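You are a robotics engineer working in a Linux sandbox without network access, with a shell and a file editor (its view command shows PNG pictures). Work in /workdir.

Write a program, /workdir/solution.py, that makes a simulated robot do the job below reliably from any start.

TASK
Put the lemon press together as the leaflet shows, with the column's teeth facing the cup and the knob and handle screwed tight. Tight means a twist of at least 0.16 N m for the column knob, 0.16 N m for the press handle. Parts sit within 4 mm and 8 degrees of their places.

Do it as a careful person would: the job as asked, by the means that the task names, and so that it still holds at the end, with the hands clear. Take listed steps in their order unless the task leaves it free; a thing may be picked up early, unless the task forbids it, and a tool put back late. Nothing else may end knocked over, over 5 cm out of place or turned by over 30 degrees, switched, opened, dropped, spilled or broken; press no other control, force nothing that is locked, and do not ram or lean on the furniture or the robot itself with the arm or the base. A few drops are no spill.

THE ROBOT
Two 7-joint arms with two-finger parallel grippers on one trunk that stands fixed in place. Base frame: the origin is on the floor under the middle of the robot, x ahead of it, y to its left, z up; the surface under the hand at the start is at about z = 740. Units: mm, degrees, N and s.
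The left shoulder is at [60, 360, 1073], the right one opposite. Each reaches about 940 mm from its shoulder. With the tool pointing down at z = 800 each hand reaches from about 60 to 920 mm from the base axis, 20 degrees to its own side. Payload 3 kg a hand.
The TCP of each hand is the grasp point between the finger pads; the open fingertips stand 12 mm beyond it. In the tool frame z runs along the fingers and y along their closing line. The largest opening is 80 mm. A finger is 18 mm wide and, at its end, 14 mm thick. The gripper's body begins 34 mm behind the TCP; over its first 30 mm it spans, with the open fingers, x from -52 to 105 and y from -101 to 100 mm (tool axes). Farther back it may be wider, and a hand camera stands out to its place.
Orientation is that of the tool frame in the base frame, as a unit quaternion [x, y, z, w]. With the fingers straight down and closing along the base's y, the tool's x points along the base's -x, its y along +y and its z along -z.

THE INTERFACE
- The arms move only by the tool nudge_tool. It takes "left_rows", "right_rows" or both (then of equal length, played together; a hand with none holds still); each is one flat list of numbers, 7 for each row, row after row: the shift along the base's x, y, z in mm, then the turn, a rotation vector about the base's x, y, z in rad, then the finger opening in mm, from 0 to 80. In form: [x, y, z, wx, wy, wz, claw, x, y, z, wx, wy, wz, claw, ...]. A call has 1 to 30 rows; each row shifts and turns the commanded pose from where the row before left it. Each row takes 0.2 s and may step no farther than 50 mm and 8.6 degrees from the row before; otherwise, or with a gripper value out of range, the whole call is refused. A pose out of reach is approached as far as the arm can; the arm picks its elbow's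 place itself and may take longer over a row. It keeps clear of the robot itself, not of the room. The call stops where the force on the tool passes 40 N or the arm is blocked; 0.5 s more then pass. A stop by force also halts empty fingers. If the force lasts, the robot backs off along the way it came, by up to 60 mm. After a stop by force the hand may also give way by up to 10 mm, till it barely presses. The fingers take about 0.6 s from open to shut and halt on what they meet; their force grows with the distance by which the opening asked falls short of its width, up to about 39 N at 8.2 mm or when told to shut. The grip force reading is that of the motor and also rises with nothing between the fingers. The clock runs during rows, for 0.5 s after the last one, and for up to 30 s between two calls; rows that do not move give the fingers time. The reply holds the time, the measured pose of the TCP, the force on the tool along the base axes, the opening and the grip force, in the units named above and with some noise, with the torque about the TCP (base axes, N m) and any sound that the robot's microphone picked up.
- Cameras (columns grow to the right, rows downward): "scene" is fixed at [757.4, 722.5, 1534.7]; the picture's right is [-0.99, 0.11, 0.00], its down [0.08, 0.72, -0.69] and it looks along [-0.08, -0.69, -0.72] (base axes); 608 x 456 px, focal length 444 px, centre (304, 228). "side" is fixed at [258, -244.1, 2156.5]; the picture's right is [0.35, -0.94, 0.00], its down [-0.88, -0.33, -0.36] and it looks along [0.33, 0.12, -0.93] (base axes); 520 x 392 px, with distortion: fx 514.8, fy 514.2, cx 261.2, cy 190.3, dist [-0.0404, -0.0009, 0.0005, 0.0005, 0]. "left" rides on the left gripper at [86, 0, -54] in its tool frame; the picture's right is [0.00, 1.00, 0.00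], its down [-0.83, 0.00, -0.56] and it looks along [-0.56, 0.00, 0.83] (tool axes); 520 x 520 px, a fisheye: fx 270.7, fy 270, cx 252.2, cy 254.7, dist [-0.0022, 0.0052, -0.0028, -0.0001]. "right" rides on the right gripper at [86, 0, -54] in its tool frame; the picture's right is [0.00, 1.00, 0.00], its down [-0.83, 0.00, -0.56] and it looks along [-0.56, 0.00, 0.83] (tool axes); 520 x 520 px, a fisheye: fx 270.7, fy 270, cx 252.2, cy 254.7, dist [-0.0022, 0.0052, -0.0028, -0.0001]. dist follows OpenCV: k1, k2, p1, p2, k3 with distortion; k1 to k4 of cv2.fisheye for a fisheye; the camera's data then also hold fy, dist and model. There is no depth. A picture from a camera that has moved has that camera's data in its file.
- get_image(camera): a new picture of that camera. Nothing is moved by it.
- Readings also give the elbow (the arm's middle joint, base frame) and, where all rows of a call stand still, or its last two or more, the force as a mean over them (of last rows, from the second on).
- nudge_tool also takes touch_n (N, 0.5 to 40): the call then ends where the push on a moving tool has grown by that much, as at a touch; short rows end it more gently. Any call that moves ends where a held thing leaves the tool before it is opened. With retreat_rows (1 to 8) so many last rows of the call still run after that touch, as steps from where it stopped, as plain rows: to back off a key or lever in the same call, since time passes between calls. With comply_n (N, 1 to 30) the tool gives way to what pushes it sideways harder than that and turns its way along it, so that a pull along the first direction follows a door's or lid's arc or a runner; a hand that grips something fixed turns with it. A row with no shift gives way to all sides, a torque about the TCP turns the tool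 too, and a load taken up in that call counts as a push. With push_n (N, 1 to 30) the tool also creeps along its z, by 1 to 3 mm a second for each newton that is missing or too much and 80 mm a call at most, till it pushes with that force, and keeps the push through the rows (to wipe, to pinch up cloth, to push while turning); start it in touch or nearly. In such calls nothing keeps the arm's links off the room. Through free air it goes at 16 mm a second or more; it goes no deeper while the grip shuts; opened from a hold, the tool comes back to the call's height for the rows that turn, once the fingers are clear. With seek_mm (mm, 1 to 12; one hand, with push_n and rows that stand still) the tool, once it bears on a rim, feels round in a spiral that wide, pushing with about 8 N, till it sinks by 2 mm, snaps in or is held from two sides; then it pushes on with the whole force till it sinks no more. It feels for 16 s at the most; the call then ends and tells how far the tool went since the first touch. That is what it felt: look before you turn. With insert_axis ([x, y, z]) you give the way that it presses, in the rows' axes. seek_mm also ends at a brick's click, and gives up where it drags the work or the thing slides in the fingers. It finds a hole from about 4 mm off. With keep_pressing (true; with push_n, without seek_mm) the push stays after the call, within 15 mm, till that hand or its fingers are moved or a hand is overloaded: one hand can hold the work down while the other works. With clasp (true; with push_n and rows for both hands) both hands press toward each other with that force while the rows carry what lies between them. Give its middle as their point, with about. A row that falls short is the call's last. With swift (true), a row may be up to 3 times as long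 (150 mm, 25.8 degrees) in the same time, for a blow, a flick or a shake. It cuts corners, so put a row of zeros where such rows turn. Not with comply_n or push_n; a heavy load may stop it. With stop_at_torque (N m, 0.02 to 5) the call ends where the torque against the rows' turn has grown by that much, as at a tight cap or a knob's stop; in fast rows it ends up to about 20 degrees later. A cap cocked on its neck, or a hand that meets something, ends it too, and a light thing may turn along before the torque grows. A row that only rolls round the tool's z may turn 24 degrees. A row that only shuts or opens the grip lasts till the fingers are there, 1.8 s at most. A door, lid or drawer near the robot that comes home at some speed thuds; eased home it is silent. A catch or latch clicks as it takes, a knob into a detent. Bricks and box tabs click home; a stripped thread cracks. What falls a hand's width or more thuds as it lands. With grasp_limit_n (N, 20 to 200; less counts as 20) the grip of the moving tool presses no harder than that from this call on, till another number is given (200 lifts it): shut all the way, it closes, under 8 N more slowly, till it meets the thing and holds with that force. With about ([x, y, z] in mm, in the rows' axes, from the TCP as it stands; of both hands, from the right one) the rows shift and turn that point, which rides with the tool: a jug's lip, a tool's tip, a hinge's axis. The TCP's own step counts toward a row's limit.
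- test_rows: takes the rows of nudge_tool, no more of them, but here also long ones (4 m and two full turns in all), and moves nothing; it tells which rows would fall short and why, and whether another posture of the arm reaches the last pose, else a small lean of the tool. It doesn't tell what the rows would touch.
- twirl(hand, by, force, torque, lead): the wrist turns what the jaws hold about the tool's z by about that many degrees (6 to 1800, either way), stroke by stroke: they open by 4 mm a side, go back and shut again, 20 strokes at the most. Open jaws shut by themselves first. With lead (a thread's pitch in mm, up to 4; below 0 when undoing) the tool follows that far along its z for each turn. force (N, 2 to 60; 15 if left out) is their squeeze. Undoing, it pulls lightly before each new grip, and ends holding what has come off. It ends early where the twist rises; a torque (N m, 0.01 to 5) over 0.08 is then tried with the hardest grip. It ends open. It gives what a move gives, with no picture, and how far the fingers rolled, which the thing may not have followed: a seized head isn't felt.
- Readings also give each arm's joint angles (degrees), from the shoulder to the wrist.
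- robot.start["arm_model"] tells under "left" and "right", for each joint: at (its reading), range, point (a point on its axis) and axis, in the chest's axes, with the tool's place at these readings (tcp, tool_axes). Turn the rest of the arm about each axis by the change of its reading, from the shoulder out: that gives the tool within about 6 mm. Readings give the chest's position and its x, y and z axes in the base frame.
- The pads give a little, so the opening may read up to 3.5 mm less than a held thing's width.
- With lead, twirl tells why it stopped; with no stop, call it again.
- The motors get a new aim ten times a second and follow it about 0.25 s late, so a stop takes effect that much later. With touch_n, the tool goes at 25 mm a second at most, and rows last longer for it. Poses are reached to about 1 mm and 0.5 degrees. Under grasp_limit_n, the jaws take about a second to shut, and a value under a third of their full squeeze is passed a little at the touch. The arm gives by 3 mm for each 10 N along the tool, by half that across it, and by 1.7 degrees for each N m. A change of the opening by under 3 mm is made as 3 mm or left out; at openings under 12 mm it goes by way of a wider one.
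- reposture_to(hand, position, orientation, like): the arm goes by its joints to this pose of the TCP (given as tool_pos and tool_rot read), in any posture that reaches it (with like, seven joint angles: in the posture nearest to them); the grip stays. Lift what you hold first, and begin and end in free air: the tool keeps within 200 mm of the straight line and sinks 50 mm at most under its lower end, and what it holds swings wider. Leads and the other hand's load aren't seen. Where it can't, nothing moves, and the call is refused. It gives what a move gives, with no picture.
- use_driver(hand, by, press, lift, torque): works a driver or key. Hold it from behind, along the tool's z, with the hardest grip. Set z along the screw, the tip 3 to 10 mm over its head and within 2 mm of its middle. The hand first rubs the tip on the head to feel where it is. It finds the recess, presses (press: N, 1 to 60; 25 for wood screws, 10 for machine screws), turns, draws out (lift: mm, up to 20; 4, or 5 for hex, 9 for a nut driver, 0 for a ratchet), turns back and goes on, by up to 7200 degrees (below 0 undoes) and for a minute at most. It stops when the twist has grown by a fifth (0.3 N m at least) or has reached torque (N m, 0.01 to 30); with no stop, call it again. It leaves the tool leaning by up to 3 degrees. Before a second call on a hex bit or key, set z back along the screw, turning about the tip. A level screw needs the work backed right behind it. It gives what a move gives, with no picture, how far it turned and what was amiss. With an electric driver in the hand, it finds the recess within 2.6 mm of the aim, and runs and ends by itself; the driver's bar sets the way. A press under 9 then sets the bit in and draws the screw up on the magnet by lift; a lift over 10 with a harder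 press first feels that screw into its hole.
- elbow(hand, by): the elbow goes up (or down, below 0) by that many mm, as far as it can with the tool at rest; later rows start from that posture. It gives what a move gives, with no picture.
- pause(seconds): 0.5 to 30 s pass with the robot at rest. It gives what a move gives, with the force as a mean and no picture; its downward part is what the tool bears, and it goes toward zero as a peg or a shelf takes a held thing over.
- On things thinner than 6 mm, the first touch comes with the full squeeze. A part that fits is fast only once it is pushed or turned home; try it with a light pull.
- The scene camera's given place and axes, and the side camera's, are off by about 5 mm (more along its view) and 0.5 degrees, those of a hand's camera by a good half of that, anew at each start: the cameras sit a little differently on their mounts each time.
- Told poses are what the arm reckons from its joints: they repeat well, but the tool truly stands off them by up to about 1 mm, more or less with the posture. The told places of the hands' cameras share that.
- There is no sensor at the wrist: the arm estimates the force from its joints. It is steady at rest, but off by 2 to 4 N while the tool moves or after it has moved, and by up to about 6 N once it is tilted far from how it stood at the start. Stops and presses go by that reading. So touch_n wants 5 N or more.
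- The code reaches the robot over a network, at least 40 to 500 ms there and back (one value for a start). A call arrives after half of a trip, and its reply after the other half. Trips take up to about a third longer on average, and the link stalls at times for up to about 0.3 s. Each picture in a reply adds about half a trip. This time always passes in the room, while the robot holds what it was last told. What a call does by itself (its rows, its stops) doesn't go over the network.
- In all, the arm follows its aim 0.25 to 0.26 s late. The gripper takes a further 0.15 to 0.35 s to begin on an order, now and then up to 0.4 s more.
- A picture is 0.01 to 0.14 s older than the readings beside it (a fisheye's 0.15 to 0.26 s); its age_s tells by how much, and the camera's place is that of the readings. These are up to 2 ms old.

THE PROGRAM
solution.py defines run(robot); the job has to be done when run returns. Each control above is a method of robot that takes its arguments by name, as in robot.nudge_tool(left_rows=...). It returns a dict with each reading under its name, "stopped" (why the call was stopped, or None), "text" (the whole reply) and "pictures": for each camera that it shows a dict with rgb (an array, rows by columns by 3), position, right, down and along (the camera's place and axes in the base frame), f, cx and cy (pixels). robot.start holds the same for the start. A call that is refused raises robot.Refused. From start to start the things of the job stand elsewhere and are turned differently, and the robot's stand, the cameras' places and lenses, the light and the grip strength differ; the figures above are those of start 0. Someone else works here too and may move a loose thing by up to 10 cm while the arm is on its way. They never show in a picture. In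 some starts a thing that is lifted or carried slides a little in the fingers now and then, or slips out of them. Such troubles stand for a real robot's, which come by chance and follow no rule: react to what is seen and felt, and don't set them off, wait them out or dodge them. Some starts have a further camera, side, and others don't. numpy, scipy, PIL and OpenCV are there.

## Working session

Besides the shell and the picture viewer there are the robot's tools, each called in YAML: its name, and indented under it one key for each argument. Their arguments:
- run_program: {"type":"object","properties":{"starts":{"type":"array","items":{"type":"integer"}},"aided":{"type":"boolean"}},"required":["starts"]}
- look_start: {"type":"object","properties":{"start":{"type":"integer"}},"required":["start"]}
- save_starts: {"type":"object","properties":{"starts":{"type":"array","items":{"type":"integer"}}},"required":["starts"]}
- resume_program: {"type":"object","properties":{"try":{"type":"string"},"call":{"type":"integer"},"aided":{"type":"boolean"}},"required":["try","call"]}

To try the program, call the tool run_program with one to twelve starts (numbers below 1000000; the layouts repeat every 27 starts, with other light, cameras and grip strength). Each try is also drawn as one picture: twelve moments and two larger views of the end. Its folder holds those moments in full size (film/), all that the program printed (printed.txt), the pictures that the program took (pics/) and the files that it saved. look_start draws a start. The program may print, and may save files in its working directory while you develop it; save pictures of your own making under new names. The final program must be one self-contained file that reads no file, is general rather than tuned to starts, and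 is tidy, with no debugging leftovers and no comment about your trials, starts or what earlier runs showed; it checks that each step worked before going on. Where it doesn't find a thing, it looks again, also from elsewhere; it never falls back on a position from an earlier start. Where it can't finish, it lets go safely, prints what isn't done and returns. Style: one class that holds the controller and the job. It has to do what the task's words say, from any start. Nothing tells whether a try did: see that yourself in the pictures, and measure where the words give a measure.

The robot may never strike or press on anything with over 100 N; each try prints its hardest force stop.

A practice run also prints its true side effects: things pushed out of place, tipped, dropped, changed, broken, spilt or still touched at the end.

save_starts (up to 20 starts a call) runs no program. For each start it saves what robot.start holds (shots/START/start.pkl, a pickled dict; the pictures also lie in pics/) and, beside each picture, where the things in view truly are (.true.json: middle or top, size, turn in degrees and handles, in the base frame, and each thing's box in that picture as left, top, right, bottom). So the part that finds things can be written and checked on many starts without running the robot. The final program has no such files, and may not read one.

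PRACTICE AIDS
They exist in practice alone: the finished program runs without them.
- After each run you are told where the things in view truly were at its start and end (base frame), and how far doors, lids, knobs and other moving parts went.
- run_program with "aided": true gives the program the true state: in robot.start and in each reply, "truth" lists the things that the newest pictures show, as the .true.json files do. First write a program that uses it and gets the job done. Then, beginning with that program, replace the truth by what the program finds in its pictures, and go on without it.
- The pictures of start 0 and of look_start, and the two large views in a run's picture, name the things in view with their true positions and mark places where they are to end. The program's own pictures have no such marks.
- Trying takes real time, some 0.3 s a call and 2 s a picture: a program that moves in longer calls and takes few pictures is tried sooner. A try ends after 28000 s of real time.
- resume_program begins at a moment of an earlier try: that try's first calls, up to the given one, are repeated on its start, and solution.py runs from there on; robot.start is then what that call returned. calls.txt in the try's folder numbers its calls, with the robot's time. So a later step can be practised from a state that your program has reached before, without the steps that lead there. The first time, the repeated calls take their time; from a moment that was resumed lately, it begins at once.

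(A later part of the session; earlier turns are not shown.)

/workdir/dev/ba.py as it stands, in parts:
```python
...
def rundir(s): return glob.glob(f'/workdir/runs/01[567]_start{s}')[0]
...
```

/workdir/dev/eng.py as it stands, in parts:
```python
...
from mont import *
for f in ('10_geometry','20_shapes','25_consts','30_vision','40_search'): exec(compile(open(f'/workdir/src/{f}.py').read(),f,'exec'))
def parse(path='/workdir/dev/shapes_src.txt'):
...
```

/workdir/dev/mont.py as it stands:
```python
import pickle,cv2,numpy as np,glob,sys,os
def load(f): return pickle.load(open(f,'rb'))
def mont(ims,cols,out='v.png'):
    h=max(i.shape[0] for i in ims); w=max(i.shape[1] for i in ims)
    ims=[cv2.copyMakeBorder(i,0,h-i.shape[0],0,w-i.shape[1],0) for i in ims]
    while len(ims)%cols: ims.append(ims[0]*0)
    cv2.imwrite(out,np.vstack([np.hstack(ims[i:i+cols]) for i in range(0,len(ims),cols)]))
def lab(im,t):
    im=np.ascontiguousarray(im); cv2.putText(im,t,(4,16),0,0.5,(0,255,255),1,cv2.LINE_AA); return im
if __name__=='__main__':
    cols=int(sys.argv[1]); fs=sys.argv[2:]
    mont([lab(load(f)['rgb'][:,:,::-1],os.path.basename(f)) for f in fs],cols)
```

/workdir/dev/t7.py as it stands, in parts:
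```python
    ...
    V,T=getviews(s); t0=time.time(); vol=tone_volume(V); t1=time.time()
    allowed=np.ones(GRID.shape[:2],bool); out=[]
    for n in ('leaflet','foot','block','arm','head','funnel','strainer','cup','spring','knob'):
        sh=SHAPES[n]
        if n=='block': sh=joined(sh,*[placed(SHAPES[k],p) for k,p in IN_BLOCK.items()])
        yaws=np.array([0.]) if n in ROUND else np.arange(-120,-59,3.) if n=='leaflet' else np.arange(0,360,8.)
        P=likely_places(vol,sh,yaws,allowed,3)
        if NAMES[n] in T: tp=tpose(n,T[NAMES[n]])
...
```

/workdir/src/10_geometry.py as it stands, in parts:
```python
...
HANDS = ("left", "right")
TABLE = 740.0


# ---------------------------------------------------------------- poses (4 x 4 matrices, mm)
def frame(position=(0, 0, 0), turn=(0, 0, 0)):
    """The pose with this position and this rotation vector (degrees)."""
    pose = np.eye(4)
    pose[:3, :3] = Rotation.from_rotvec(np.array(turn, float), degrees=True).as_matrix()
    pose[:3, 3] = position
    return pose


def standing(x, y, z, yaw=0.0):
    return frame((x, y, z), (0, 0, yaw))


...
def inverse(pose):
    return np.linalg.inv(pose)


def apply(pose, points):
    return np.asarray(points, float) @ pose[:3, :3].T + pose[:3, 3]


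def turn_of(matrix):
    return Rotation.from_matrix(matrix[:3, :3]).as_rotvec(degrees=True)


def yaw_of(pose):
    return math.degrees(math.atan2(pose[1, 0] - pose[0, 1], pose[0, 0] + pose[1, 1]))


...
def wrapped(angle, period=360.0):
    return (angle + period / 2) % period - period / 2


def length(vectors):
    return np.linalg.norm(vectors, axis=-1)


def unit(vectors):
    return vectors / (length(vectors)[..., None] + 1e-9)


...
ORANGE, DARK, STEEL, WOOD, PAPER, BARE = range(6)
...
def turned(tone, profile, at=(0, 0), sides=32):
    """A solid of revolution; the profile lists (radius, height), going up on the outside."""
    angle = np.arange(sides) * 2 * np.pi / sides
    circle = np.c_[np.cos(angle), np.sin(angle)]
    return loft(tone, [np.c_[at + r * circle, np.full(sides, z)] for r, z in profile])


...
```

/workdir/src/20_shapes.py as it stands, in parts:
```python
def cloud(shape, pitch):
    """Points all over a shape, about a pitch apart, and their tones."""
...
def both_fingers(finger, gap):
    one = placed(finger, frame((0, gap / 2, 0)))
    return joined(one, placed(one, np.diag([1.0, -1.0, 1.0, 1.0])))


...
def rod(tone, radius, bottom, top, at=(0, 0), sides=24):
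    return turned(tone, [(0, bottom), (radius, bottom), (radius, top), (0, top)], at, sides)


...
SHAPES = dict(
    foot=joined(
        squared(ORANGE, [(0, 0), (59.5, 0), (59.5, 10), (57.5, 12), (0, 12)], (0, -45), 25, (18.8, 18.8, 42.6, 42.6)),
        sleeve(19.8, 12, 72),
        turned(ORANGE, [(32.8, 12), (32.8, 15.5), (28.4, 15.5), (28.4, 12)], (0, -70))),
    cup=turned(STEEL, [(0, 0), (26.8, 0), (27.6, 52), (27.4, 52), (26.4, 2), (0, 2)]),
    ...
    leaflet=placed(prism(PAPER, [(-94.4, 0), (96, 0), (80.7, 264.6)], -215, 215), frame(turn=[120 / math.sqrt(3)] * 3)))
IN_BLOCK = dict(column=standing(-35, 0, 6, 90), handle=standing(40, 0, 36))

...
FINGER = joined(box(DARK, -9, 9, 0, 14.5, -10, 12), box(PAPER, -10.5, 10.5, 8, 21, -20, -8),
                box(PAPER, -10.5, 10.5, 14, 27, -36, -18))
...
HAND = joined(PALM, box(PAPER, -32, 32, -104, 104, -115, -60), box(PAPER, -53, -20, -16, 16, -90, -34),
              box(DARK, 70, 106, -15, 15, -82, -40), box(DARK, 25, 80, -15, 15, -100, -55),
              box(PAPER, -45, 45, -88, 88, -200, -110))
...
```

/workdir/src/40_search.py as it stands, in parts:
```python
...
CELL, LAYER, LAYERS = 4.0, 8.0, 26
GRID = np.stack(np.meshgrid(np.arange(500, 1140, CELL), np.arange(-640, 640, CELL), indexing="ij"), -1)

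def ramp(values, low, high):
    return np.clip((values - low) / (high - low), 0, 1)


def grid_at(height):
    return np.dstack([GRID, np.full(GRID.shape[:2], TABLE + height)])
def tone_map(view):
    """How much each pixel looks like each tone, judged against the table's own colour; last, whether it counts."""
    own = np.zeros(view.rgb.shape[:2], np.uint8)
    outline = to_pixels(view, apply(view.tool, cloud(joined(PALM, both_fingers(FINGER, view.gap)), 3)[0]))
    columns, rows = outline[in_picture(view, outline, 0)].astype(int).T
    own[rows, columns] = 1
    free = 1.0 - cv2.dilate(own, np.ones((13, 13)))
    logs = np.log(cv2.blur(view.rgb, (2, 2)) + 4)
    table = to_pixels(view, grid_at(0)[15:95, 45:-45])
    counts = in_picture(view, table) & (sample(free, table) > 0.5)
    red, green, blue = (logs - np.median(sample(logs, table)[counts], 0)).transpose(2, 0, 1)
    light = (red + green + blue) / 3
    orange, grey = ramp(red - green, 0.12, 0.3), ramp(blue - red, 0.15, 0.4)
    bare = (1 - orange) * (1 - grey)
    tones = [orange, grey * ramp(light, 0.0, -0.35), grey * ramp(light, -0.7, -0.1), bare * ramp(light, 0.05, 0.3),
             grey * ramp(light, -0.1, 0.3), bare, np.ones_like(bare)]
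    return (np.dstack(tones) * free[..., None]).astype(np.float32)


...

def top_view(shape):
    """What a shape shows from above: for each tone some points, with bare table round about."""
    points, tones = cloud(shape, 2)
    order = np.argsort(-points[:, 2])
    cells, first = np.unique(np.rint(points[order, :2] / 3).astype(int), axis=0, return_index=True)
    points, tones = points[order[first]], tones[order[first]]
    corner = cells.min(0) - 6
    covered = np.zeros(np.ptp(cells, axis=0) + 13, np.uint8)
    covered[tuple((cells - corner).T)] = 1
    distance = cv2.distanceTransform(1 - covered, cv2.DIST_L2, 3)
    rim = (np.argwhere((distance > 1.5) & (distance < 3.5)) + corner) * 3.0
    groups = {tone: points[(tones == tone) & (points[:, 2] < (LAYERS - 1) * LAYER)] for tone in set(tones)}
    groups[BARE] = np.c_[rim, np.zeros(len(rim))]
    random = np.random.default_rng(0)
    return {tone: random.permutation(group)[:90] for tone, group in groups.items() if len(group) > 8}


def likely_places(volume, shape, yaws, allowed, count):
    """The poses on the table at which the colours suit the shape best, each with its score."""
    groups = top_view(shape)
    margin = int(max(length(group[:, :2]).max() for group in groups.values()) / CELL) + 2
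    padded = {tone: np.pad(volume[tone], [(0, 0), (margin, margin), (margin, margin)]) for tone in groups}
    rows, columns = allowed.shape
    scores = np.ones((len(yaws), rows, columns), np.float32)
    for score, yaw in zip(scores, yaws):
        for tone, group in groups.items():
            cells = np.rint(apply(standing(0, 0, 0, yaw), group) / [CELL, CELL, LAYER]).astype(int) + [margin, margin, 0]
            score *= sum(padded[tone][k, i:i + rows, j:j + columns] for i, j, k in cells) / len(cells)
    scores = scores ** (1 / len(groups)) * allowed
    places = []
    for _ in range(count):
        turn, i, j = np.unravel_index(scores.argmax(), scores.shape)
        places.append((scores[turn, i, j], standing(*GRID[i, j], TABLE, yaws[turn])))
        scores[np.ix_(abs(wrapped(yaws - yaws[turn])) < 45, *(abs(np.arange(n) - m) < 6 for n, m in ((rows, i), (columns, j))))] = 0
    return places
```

```bash
cd /workdir && python3 - <<'EOF'
t=open('src/40_search.py').read()
t=t.replace('''    bare = (1 - orange) * (1 - grey)
''','''    bare = (1 - orange) * (1 - grey) * ramp(light, -0.75, -0.45)
''')
t=t.replace('''def top_view(shape):''','''def table_top(volume):
    """The cells of the grid that lie on the table."""
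    bare = cv2.erode((volume[BARE, 0] > 0.85).astype(np.uint8), np.ones((3, 3)))
    outlines = cv2.findContours(bare, cv2.RETR_EXTERNAL, cv2.CHAIN_APPROX_SIMPLE)[0]
    return cv2.fillConvexPoly(bare * 0, cv2.convexHull(max(outlines, key=cv2.contourArea)), 1) > 0


def top_view(shape):''')
t=t.replace('''        scores[np.ix_(abs(wrapped(yaws - yaws[turn])) < 45, *(abs(np.arange(n) - m) < 6 for n, m in ((rows, i), (columns, j))))] = 0
''','''        scores[abs(wrapped(yaws - yaws[turn])) < 45, max(i - 5, 0):i + 6, max(j - 5, 0):j + 6] = 0
''')
open('src/40_search.py','w').write(t)
t=open('src/20_shapes.py').read()
t=t.replace('''IN_BLOCK =''','''LIDDED = dict(cup=rod(STEEL, 27.6, 0, 52), spring=rod(DARK, 17.6, 0, 34))
CLOUDS = {name: cloud(shape, 3)[0] for name, shape in SHAPES.items()}
IN_BLOCK =''')
open('src/20_shapes.py','w').write(t)
t=open('src/10_geometry.py').read()
t=t.replace('''def apply(pose, points):
    return np.asarray(points, float) @ pose[:3, :3].T + pose[:3, 3]
''','''def apply(poses, points):
    return points @ np.swapaxes(poses[..., :3, :3], -1, -2) + poses[..., None, :3, 3]
''')
t=t.replace('''def unit(vectors):''','''def dot(a, b):
    return np.sum(a * b, -1)


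def ramp(values, low, high):
    return np.clip((values - low) / (high - low), 0, 1)


def unit(vectors):''')
t=t.replace('''TABLE = 740.0
''','''TABLE = 740.0
DOWN = np.diag([-1.0, 1.0, -1.0, 1.0])
''')
open('src/10_geometry.py','w').write(t)
t=open('src/40_search.py').read()
t=t.replace('''def ramp(values, low, high):
    return np.clip((values - low) / (high - low), 0, 1)


''','')
open('src/40_search.py','w').write(t)
EOF
cat > src/50_plan.py <<'EOF'

# ---------------------------------------------------------------- reach and room

SHOULDERS = dict(left=np.array([60, 360, 1073]), right=np.array([60, -360, 1073]))
UPPER_ARM, FOREARM = 327, 393
MARGINS = ((20, 12, 0.7), (12, 6, 2.0), (4, -2, np.inf))      # sideways, upward, and the cost of coming nearer
HAND_POINTS = cloud(HAND, 14)[0]
BOWL = cloud(turned(PAPER, [(0, -75), (45, -60), (75, 0), (0, 0)], sides=8), 35)[0]


def posture(hand, tools):
    """The wrist's centre, and the roll of the last joint from the middle of its range, with the elbow up."""
    axis = tools[..., :3, 2]
    flange = tools[..., :3, 3] - 207 * axis
    back = SHOULDERS[hand] - flange
    back = unit(back - axis * dot(back, axis)[..., None])
    roll = np.degrees(np.arctan2(dot(back, tools[..., :3, 1]), dot(back, tools[..., :3, 0])))
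    return flange + 88 * back, wrapped(roll + (45 if hand == "left" else -45))


def strain(hand, tools):
    """A cost that grows as the arm nears the end of its reach or of its roll."""
    wrist, roll = posture(hand, tools)
    stretch, twist = ramp(length(wrist - SHOULDERS[hand]), 660, 704), ramp(abs(roll), 100, 146)
    return np.where(np.maximum(stretch, twist) < 1, 3 * stretch ** 2 + 2 * twist ** 2, np.inf)


def forearm_points(hand, tools):
    wrist = posture(hand, tools)[0]
    back = SHOULDERS[hand] - wrist
    span = length(back)[..., None]
    back = back / span
    cosine = np.minimum((span ** 2 + FOREARM ** 2 - UPPER_ARM ** 2) / (2 * span * FOREARM), 1)
    along = cosine * back + np.sqrt(1 - cosine ** 2) * unit([0, 0, 1] - back * back[..., 2:])
    return np.concatenate([(wrist + distance * along)[..., None, :] + BOWL for distance in (0, 80, 160, 240)], -2)


def body_points(hand, tools, gap):
    """Points on the fingers, on the hand and on the forearm."""
    return apply(tools, cloud(both_fingers(FINGER, gap), 6)[0]), apply(tools, HAND_POINTS), forearm_points(hand, tools)


def cells_of(points):
    cells = np.clip(np.rint((points[..., :2] - GRID[0, 0]) / CELL).astype(int), 0, np.array(GRID.shape[:2]) - 1)
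    return cells[..., 0], cells[..., 1]


def height_map(poses):
    heights = np.zeros(GRID.shape[:2], np.float32)
    for name, pose in poses.items():
        points = apply(pose, CLOUDS[name])
        np.maximum.at(heights, cells_of(points), points[:, 2].astype(np.float32))
    return heights


def widened(heights, margin):
    return cv2.dilate(heights, cv2.getStructuringElement(cv2.MORPH_ELLIPSE, (2 * round(margin / CELL) + 1,) * 2))


def crowding(groups, heights):
    """A cost for each pose that grows as its groups of points come near the things of a height map."""
    cost = 0.0
    limits = [np.maximum(widened(heights, sideways) + upward, TABLE + 1) for sideways, upward, _ in MARGINS]
    for points in groups:
        cells = cells_of(points)
        for limit, (*_, price) in zip(limits, MARGINS):
            cost = cost + np.where(np.any(points[..., 2] < limit[cells], -1), price, 0)
    return cost


def room_about(points, taken):
    """For each group of points, how far it keeps from the cells that are taken."""
    return cv2.distanceTransform((~taken).astype(np.uint8), cv2.DIST_L2, 5)[cells_of(points)].min(-1) * CELL


def lattice(xs, ys, yaws):
    return np.array([standing(x, y, TABLE, yaw) for x in xs for y in ys for yaw in yaws])


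def between(hand, start, goal, step, turn_step=7.0):
    """Evenly spaced poses from start to goal, turning the way round that the wrist allows."""
    roll = posture(hand, goal)[1] - posture(hand, start)[1]
    yaw = roll + wrapped(yaw_of(goal @ inverse(start)) - roll)
    rest = turn_of(inverse(frame(turn=(0, 0, yaw)) @ start) @ goal)
    shift = (goal - start)[:3, 3]
    count = max(1, math.ceil(length(shift) / step), math.ceil((abs(yaw) + length(rest)) / turn_step))
    shares = np.linspace(0, 1, count + 1)
    way = np.array([frame(turn=(0, 0, share * yaw)) @ start @ frame(turn=share * rest) for share in shares])
    way[:, :3, 3] = start[:3, 3] + shares[:, None] * shift
    return way


def rows_along(way, gap):
    steps = [[*(b - a)[:3, 3], *np.radians(turn_of(b @ inverse(a))), gap] for a, b in zip(way, way[1:])]
    return [float(number) for step in steps for number in step]


# ---------------------------------------------------------------- the parts, in the leaflet's order

def grasps(points, yaws, steepest):
    """Tool poses in a part's frame: at these points, with these yaws, leaning about the fingers' closing line."""
    return np.array([standing(*point, yaw) @ DOWN @ frame(turn=(0, lean, 0))
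                     for point in points for yaw in yaws for lean in range(-steepest, steepest + 1, 12)])


def part(width, holds, base=None, seat=(0, 0, 0), entry=0, slack=3, is_round=False, thread=0):
    """How a part is handled.

    It is gripped across its width and lowered onto its base. The seat is its place in the foot's frame. Entry,
    slack and thread are heights over the seat: where it meets its base, up to where it counts as let down,
    and where its screw thread begins.
    """
    return Record(width=width, holds=holds, base=base, seat=frame(seat), entry=entry, slack=slack,
                  is_round=is_round, thread=thread)


ANY_YAW, SQUARE, ALONG, ACROSS = range(0, 360, 15), range(0, 360, 90), (0, 180), (90, 270)
PARTS = dict(
    foot=part(39.6, grasps([(0, 0, 55)], SQUARE, 36)),
    cup=part(54.5, grasps([(0, 0, 38)], ANY_YAW, 36), "foot", (0, -70, 12), 4, 2, True),
    column=part(17.8, grasps([(0, 0, 176)], SQUARE, 48), "foot", (0, 0, 12), 60),
    arm=part(10, grasps([(41, -70, 13), (-41, -70, 13)], ACROSS, 24), "column", (0, 0, 95), 119, 5),
    funnel=part(13.6, grasps([(54, 0, 45)], ALONG, 24), "arm", (0, -70, 72), 35, 5),
    strainer=part(36, grasps([(0, 0, 24)], ANY_YAW, 36), "funnel", (0, -70, 108), 12, 5, True),
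    spring=part(35, grasps([(0, 0, 33)], ANY_YAW, 48), "column", (0, 0, 122), 92, 34, True),
    head=part(17.8, grasps([(0, -30, 37)], ACROSS, 24), "column", (0, 0, 157), 57, 6),
    knob=part(29.5, grasps([(0, 0, 15)], ANY_YAW, 24), "column", (0, 0, 202), 12, 10, True, 8),
    handle=part(25.2, grasps([(0, 0, 100)], ANY_YAW, 48), "head", (41, 0, 192), 12, 9.5, True, 7))
EOF
cd dev && python3 - <<'EOF'
t=open('t7.py').read()
t=t.replace("allowed=np.ones(GRID.shape[:2],bool); out=[]","table=table_top(vol); allowed=cv2.erode(table.astype(np.uint8),np.ones((5,5)))>0; out=[str(GRID[table].min(0))+str(GRID[table].max(0))]")
t=t.replace("sh=SHAPES[n]\n","sh=LIDDED.get(n,SHAPES[n])\n").replace("likely_places(vol,sh,yaws,allowed,3)","likely_places(vol,sh,yaws,allowed|(n=='leaflet'),3)").replace("e[0]<15","e[0]<(25 if n=='leaflet' else 15)")
open('t7.py','w').write(t)
EOF
sed -i "s/'40_search')/'40_search','50_plan')/" eng.py; (python3 t7.py $(seq 0 13) > /tmp/a.txt & python3 t7.py $(seq 14 26) > /tmp/b.txt; wait); cat /tmp/a.txt /tmp/b.txt | sed 's/ | /|/g; s/0\.\([0-9][0-9]\)/\1/g'
```

```text
0 2.9 3.4 [ 552. -592.][1040.  552.]|leaf 62/60 #0 22,2|foot 92/88 #0 3,1|bloc 76/69 #0 2,5|arm 88/81 #0 2,2|head 69/56 #0 3,1|funn 74/63 #0 5,6|stra 81/61 #0 2,0|cup 78/74 #0 3,0|spri 77/73 #0 2,0|knob 75/56 #0 0,0
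1 3.0 4.1 [ 548. -492.][1056.  636.]|leaf 66/64 #2 10,3|foot 88/87 #0 6,2|bloc 75/67 #0 2,3|arm 88/82 #0 4,4|head 71/61 #0 4,0|funn 72/64 #0 2,2|stra 87/67 #0 2,0|cup 82/74 #0 0,0|spri 77/63 #0 4,0|knob 84/57 #0 1,0
2 3.2 3.1 [ 548. -592.][1052.  556.]|leaf 62/62 #1 14,2|foot 92/91 #0 3,1|bloc 73/61 #0 2,8|arm 90/83 #0 6,6|head 74/63 #0 3,1|funn 70/64 #0 1,0|stra 84/65 #0 3,0|cup 80/75 #0 3,0|spri 79/72 #0 3,0|knob 83/54 #0 1,0
3 2.7 3.1 [ 548. -492.][1060.  636.]|leaf 66/65 #1 6,1|foot 89/88 #0 1,2|bloc 71/68 #0 3,4|arm 89/83 #0 2,1|head 74/60 #0 2,0|funn 71/59 #0 6,6|stra 86/68 #0 1,0|cup 82/73 #0 2,0|spri 77/68 #0 6,0|knob 86/46 #0 1,0
4 3.2 3.8 [ 548. -492.][1048.  636.]|leaf 64/63 #1 12,1|foot 91/90 #0 2,3|bloc 73/60 #0 1,10|arm 89/82 #0 6,4|head 68/55 #0 1,3|funn 76/63 #0 0,0|stra 85/66 #0 1,0|cup 81/71 #0 2,0|spri 70/67 #0 6,0|knob 83/63 #0 2,0
5 2.7 3.3 [ 548. -592.][1048.  556.]|leaf 67/66 #2 6,0|foot 89/87 #0 3,5|bloc 79/71 #0 2,3|arm 88/82 #0 5,3|head 69/58 #0 4,3|funn 73/68 #0 3,8|stra 86/65 #0 2,0|cup 77/74 #0 2,0|spri 78/72 #0 4,0|knob 78/55 #0 1,0
6 3.7 4.5 [ 548. -592.][1048.  556.]|leaf 64/62 MISS|foot 90/88 #0 2,1|bloc 76/68 #0 4,1|arm 87/82 #0 2,4|head 74/64 #0 1,1|funn 68/63 #0 3,2|stra 85/65 #0 2,0|cup 82/74 #0 2,0|spri 77/72 #0 1,0|knob 75/51 #0 3,0
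7 3.6 4.7 [ 548. -592.][1040.  552.]|leaf 63/62 #2 11,0|foot 89/89 #1 3,2|bloc 75/63 #0 4,8|arm 89/83 #0 6,4|head 72/59 #0 3,3|funn 67/62 #0 1,4|stra 86/65 #0 2,0|cup 73/73 MISS|spri 80/72 #0 6,0|knob 77/57 #0 2,0
8 3.2 4.4 [ 548. -592.][1052.  552.]|leaf 64/63 #0 11,0|foot 93/90 #0 4,0|bloc 72/65 #0 1,10|arm 84/79 #0 3,3|head 72/64 #0 5,3|funn 75/65 #0 3,6|stra 84/65 #0 3,0|cup 78/74 #0 6,0|spri 80/72 #0 3,0|knob 77/55 #0 2,0
9 2.7 3.2 [ 548. -592.][1048.  552.]|leaf 61/60 #1 8,0|foot 82/82 #0 5,4|bloc 70/63 #0 1,8|arm 90/84 #0 3,2|head 71/59 #0 5,2|funn 69/62 #0 11,14|stra 83/65 #0 1,0|cup 79/74 #0 1,0|spri 76/72 #0 2,0|knob 81/55 #0 1,0
10 2.8 3.7 [ 548. -492.][1060.  636.]|leaf 63/62 #0 13,2|foot 82/82 #0 7,3|bloc 69/67 #0 3,4|arm 91/84 #0 5,4|head 73/61 #0 3,1|funn 66/59 #0 9,11|stra 87/67 #0 3,0|cup 83/70 #0 4,0|spri 82/60 #0 2,0|knob 81/47 #0 2,0
11 2.6 4.2 [ 548. -540.][1052.  604.]|leaf 65/63 #0 18,3|foot 88/86 #0 2,5|bloc 73/61 #0 1,2|arm 89/82 #0 3,4|head 75/62 #0 1,1|funn 75/65 #0 3,2|stra 86/67 #0 5,0|cup 78/76 #0 1,0|spri 83/68 #0 0,0|knob 78/60 #0 4,0
12 3.3 3.5 [ 552. -592.][1048.  552.]|leaf 64/62 MISS|foot 90/87 #0 3,0|bloc 73/60 #0 0,5|arm 90/85 #0 2,1|head 69/56 #0 2,2|funn 74/64 #0 7,11|stra 77/62 #0 2,0|cup 73/72 MISS|spri 81/72 #0 4,0|knob 78/57 #0 2,0
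13 2.6 3.2 [ 552. -596.][1044.  552.]|leaf 65/63 #0 24,1|foot 89/87 #0 1,2|bloc 73/57 #0 1,6|arm 90/83 #0 4,2|head 73/59 #0 1,0|funn 72/64 #0 2,3|stra 86/66 #0 4,0|cup 74/73 #0 3,0|spri 78/73 #0 1,0|knob 78/58 #0 1,0
14 3.4 4.3 [ 552. -492.][1052.  636.]|leaf 65/65 #0 17,3|foot 89/87 #0 3,2|bloc 74/67 #0 4,17|arm 86/82 #0 5,6|head 70/54 #0 3,3|funn 75/64 #0 2,4|stra 83/65 #0 4,0|cup 76/73 #0 5,0|spri 80/63 #0 3,0|knob 80/62 #0 1,0
15 3.2 4.3 [ 548. -492.][1060.  636.]|leaf 63/62 #0 14,3|foot 82/82 #0 6,2|bloc 69/65 #0 2,6|arm 89/82 #0 4,3|head 70/60 #0 3,4|funn 75/66 #0 2,3|stra 80/64 #0 2,0|cup 79/70 #0 4,0|spri 80/61 #0 2,0|knob 84/50 #0 1,0
16 2.5 4.5 [ 548. -592.][1036.  552.]|leaf 63/62 #1 7,1|foot 90/87 #0 3,4|bloc 79/69 #0 0,9|arm 85/78 #0 3,1|head 72/59 #0 4,1|funn 67/62 #0 9,9|stra 70/63 #0 4,0|cup 78/74 #0 1,0|spri 79/72 #0 3,0|knob 84/55 #0 1,0
17 2.8 3.5 [ 548. -544.][1052.  604.]|leaf 67/66 #2 11,0|foot 89/87 #0 1,0|bloc 75/63 #0 2,9|arm 89/82 #0 2,1|head 76/63 #0 0,1|funn 74/67 #0 1,2|stra 89/67 #0 2,0|cup 81/75 #0 2,0|spri 76/62 #0 6,0|knob 82/55 #0 1,0
18 2.7 3.2 [ 548. -492.][1048.  636.]|leaf 65/65 #2 8,0|foot 88/87 #0 4,2|bloc 73/62 #0 1,6|arm 87/81 #0 1,0|head 70/59 #0 4,5|funn 77/68 #0 3,4|stra 88/65 #0 2,0|cup 79/73 #0 7,0|spri 73/66 #0 9,0|knob 75/61 #0 2,0
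19 2.6 3.0 [ 552. -492.][1052.  636.]|leaf 65/64 #0 11,3|foot 88/87 #0 5,4|bloc 73/60 #0 2,6|arm 91/83 #0 2,0|head 66/56 #0 2,2|funn 66/59 #0 6,9|stra 83/65 #0 2,0|cup 79/75 #0 6,0|spri 74/63 #0 0,0|knob 85/53 #0 1,0
20 2.4 3.2 [ 548. -544.][1052.  604.]|leaf 66/65 #0 23,3|foot 90/88 #0 1,3|bloc 79/71 #0 0,5|arm 90/84 #0 4,2|head 72/60 #0 5,6|funn 74/64 #0 4,5|stra 85/67 #0 2,0|cup 82/77 #0 0,0|spri 78/77 #0 1,0|knob 83/59 #0 3,0
21 3.0 3.5 [ 548. -592.][1048.  552.]|leaf 66/64 #1 5,2|foot 91/89 #0 1,1|bloc 75/62 #0 1,4|arm 88/81 #0 2,1|head 71/59 #0 4,2|funn 62/59 MISS|stra 87/68 #0 3,0|cup 79/76 #0 3,0|spri 82/71 #0 1,0|knob 80/57 #0 2,0
22 3.4 4.7 [ 548. -492.][1056.  636.]|leaf 65/64 #1 14,2|foot 90/89 #0 4,2|bloc 73/61 #0 2,5|arm 87/80 #0 0,1|head 72/64 #0 5,2|funn 73/63 #0 4,3|stra 85/68 #0 4,0|cup 74/74 #1 6,0|spri 77/63 #0 2,0|knob 84/51 #0 1,0
23 3.2 3.7 [ 548. -592.][1036.  552.]|leaf 64/62 #0 16,4|foot 89/88 #0 4,2|bloc 71/66 #0 5,17|arm 85/80 #0 1,2|head 72/63 #0 5,1|funn 73/64 #0 5,6|stra 82/62 #0 2,0|cup 78/75 #0 4,0|spri 80/73 #0 3,0|knob 78/56 #0 3,0
24 3.0 3.5 [ 548. -492.][1060.  636.]|leaf 63/62 #1 4,1|foot 89/87 #0 3,4|bloc 77/73 #0 7,15|arm 76/70 #0 4,2|head 68/57 #0 4,0|funn 69/60 #0 10,15|stra 90/68 #0 1,0|cup 81/70 #0 3,0|spri 79/57 #0 2,0|knob 77/46 #0 2,0
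25 3.0 3.9 [ 548. -592.][1048.  552.]|leaf 64/63 #0 13,1|foot 87/86 #0 5,6|bloc 70/62 #0 2,2|arm 91/82 #0 2,2|head 74/63 #0 3,2|funn 69/63 #0 4,8|stra 83/62 #0 1,0|cup 78/74 #0 6,0|spri 75/73 #0 5,0|knob 77/57 #0 3,0
26 3.2 3.8 [ 548. -492.][1052.  636.]|leaf 66/65 #1 9,0|foot 89/87 #0 2,2|bloc 75/67 #0 3,9|arm 89/82 #0 5,3|head 75/63 #0 4,3|funn 66/64 #0 8,9|stra 87/67 #0 3,0|cup 81/72 #0 1,0|spri 76/65 #0 3,0|knob 84/50 #0 2,0
```

```bash
cd /workdir/dev && ls ../src && cat > z5.py <<'EOF'
from ba import *
mont([lab(load(glob.glob(rundir(s)+f'/{k:03d}*.pkl')[0])['rgb'][:,:,::-1],f'{s},{k}') for s,k in ((1,1),(12,0),(12,5),(21,1),(21,3),(7,0))],3,'/workdir/v.png')
EOF
python3 z5.py; for n in "juice cup" "juice funnel" "strainer cone"; do grep -A27 "$n" ../tab.txt | grep -E "^ +(7|12|21) |$n" | cut -c1-50; done; cat ../runs/015_start1/calls.txt | cut -c1-200 | head -5
```

```text
10_geometry.py
20_shapes.py
25_consts.py
30_vision.py
40_search.py
50_plan.py
juice cup
   7 [933, 304, 766] [56, 55, 52] 79 0 [740, 792] 
   12 [893, 206, 766] [56, 55, 52] 26 0 [740, 792]
   21 [625, 435, 766] [56, 55, 52] 109 0 [740, 792
juice funnel
   7 [768, -383, 764] [105, 82, 48] -84 0 [740, 78
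   12 [660, -370, 764] [105, 82, 48] -3 0 [740, 78
   21 [736, -497, 764] [105, 82, 48] -39 0 [740, 7
strainer cone
   7 [798, -156, 758] [74, 74, 36] -1 0 [740, 776]
   12 [791, -374, 758] [74, 74, 36] 13 0 [740, 776
   21 [838, 102, 758] [74, 74, 36] -81 0 [740, 776
1 2.4 s nudge_tool
2 2.7 s get_image
3 3.1 s get_image
4 5.3 s nudge_tool
5 5.6 s get_image
```

View /workdir/v.png

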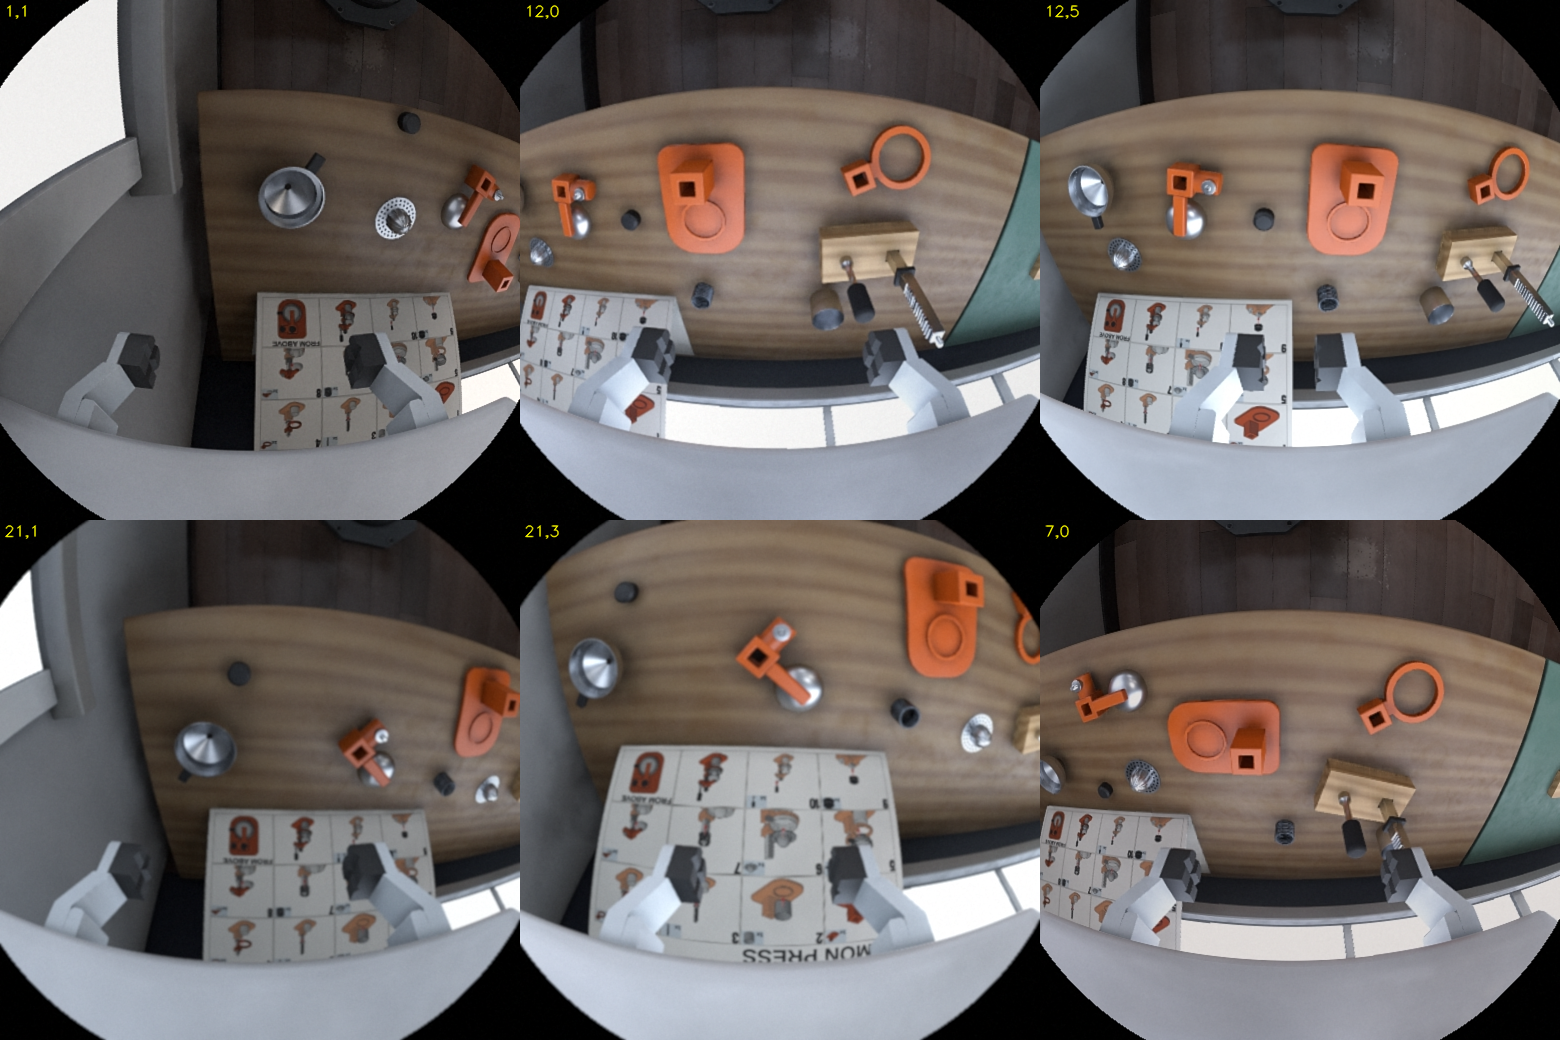

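```bash
cd /workdir/dev && python3 - <<'EOF'
from ba import *
import json
ims=[]
for s in (0,3,5):
    st=pickle.load(open(rundir(s)+'/start.pkl','rb'))
    for cam in ('side','scene'):
        if cam not in st['pictures']: continue
        p=st['pictures'][cam]; im=cv2.resize(p['rgb'][:,:,::-1],None,fx=1.6,fy=1.6)
        M=np.array([p['right'],p['down'],p['along']])
        def px(P):
            c=M@(np.array(P)-p['position']); return tuple((1.6*(c[:2]/c[2]*p['f']+[p['cx'],p['cy']])).astype(int).tolist())
        for h in HANDS:
            w=np.array(st['arm_model'][h]['point'][5])+st['chest position']; a=np.array(st['arm_model'][h]['axis'][5]); a=a*np.sign(a[1])
            cv2.circle(im,px(w),4,(0,0,255),-1); cv2.line(im,px(w),px(w+130*a),(0,255,0),2); cv2.line(im,px(w),px(w-130*a),(255,0,0),2); cv2.line(im,px(w),px(st[h+'_elbow']),(0,255,255),1)
        ims.append(im)
mont(ims[:2],2,'/workdir/v.png')
EOF
```

```text
(no output)
```

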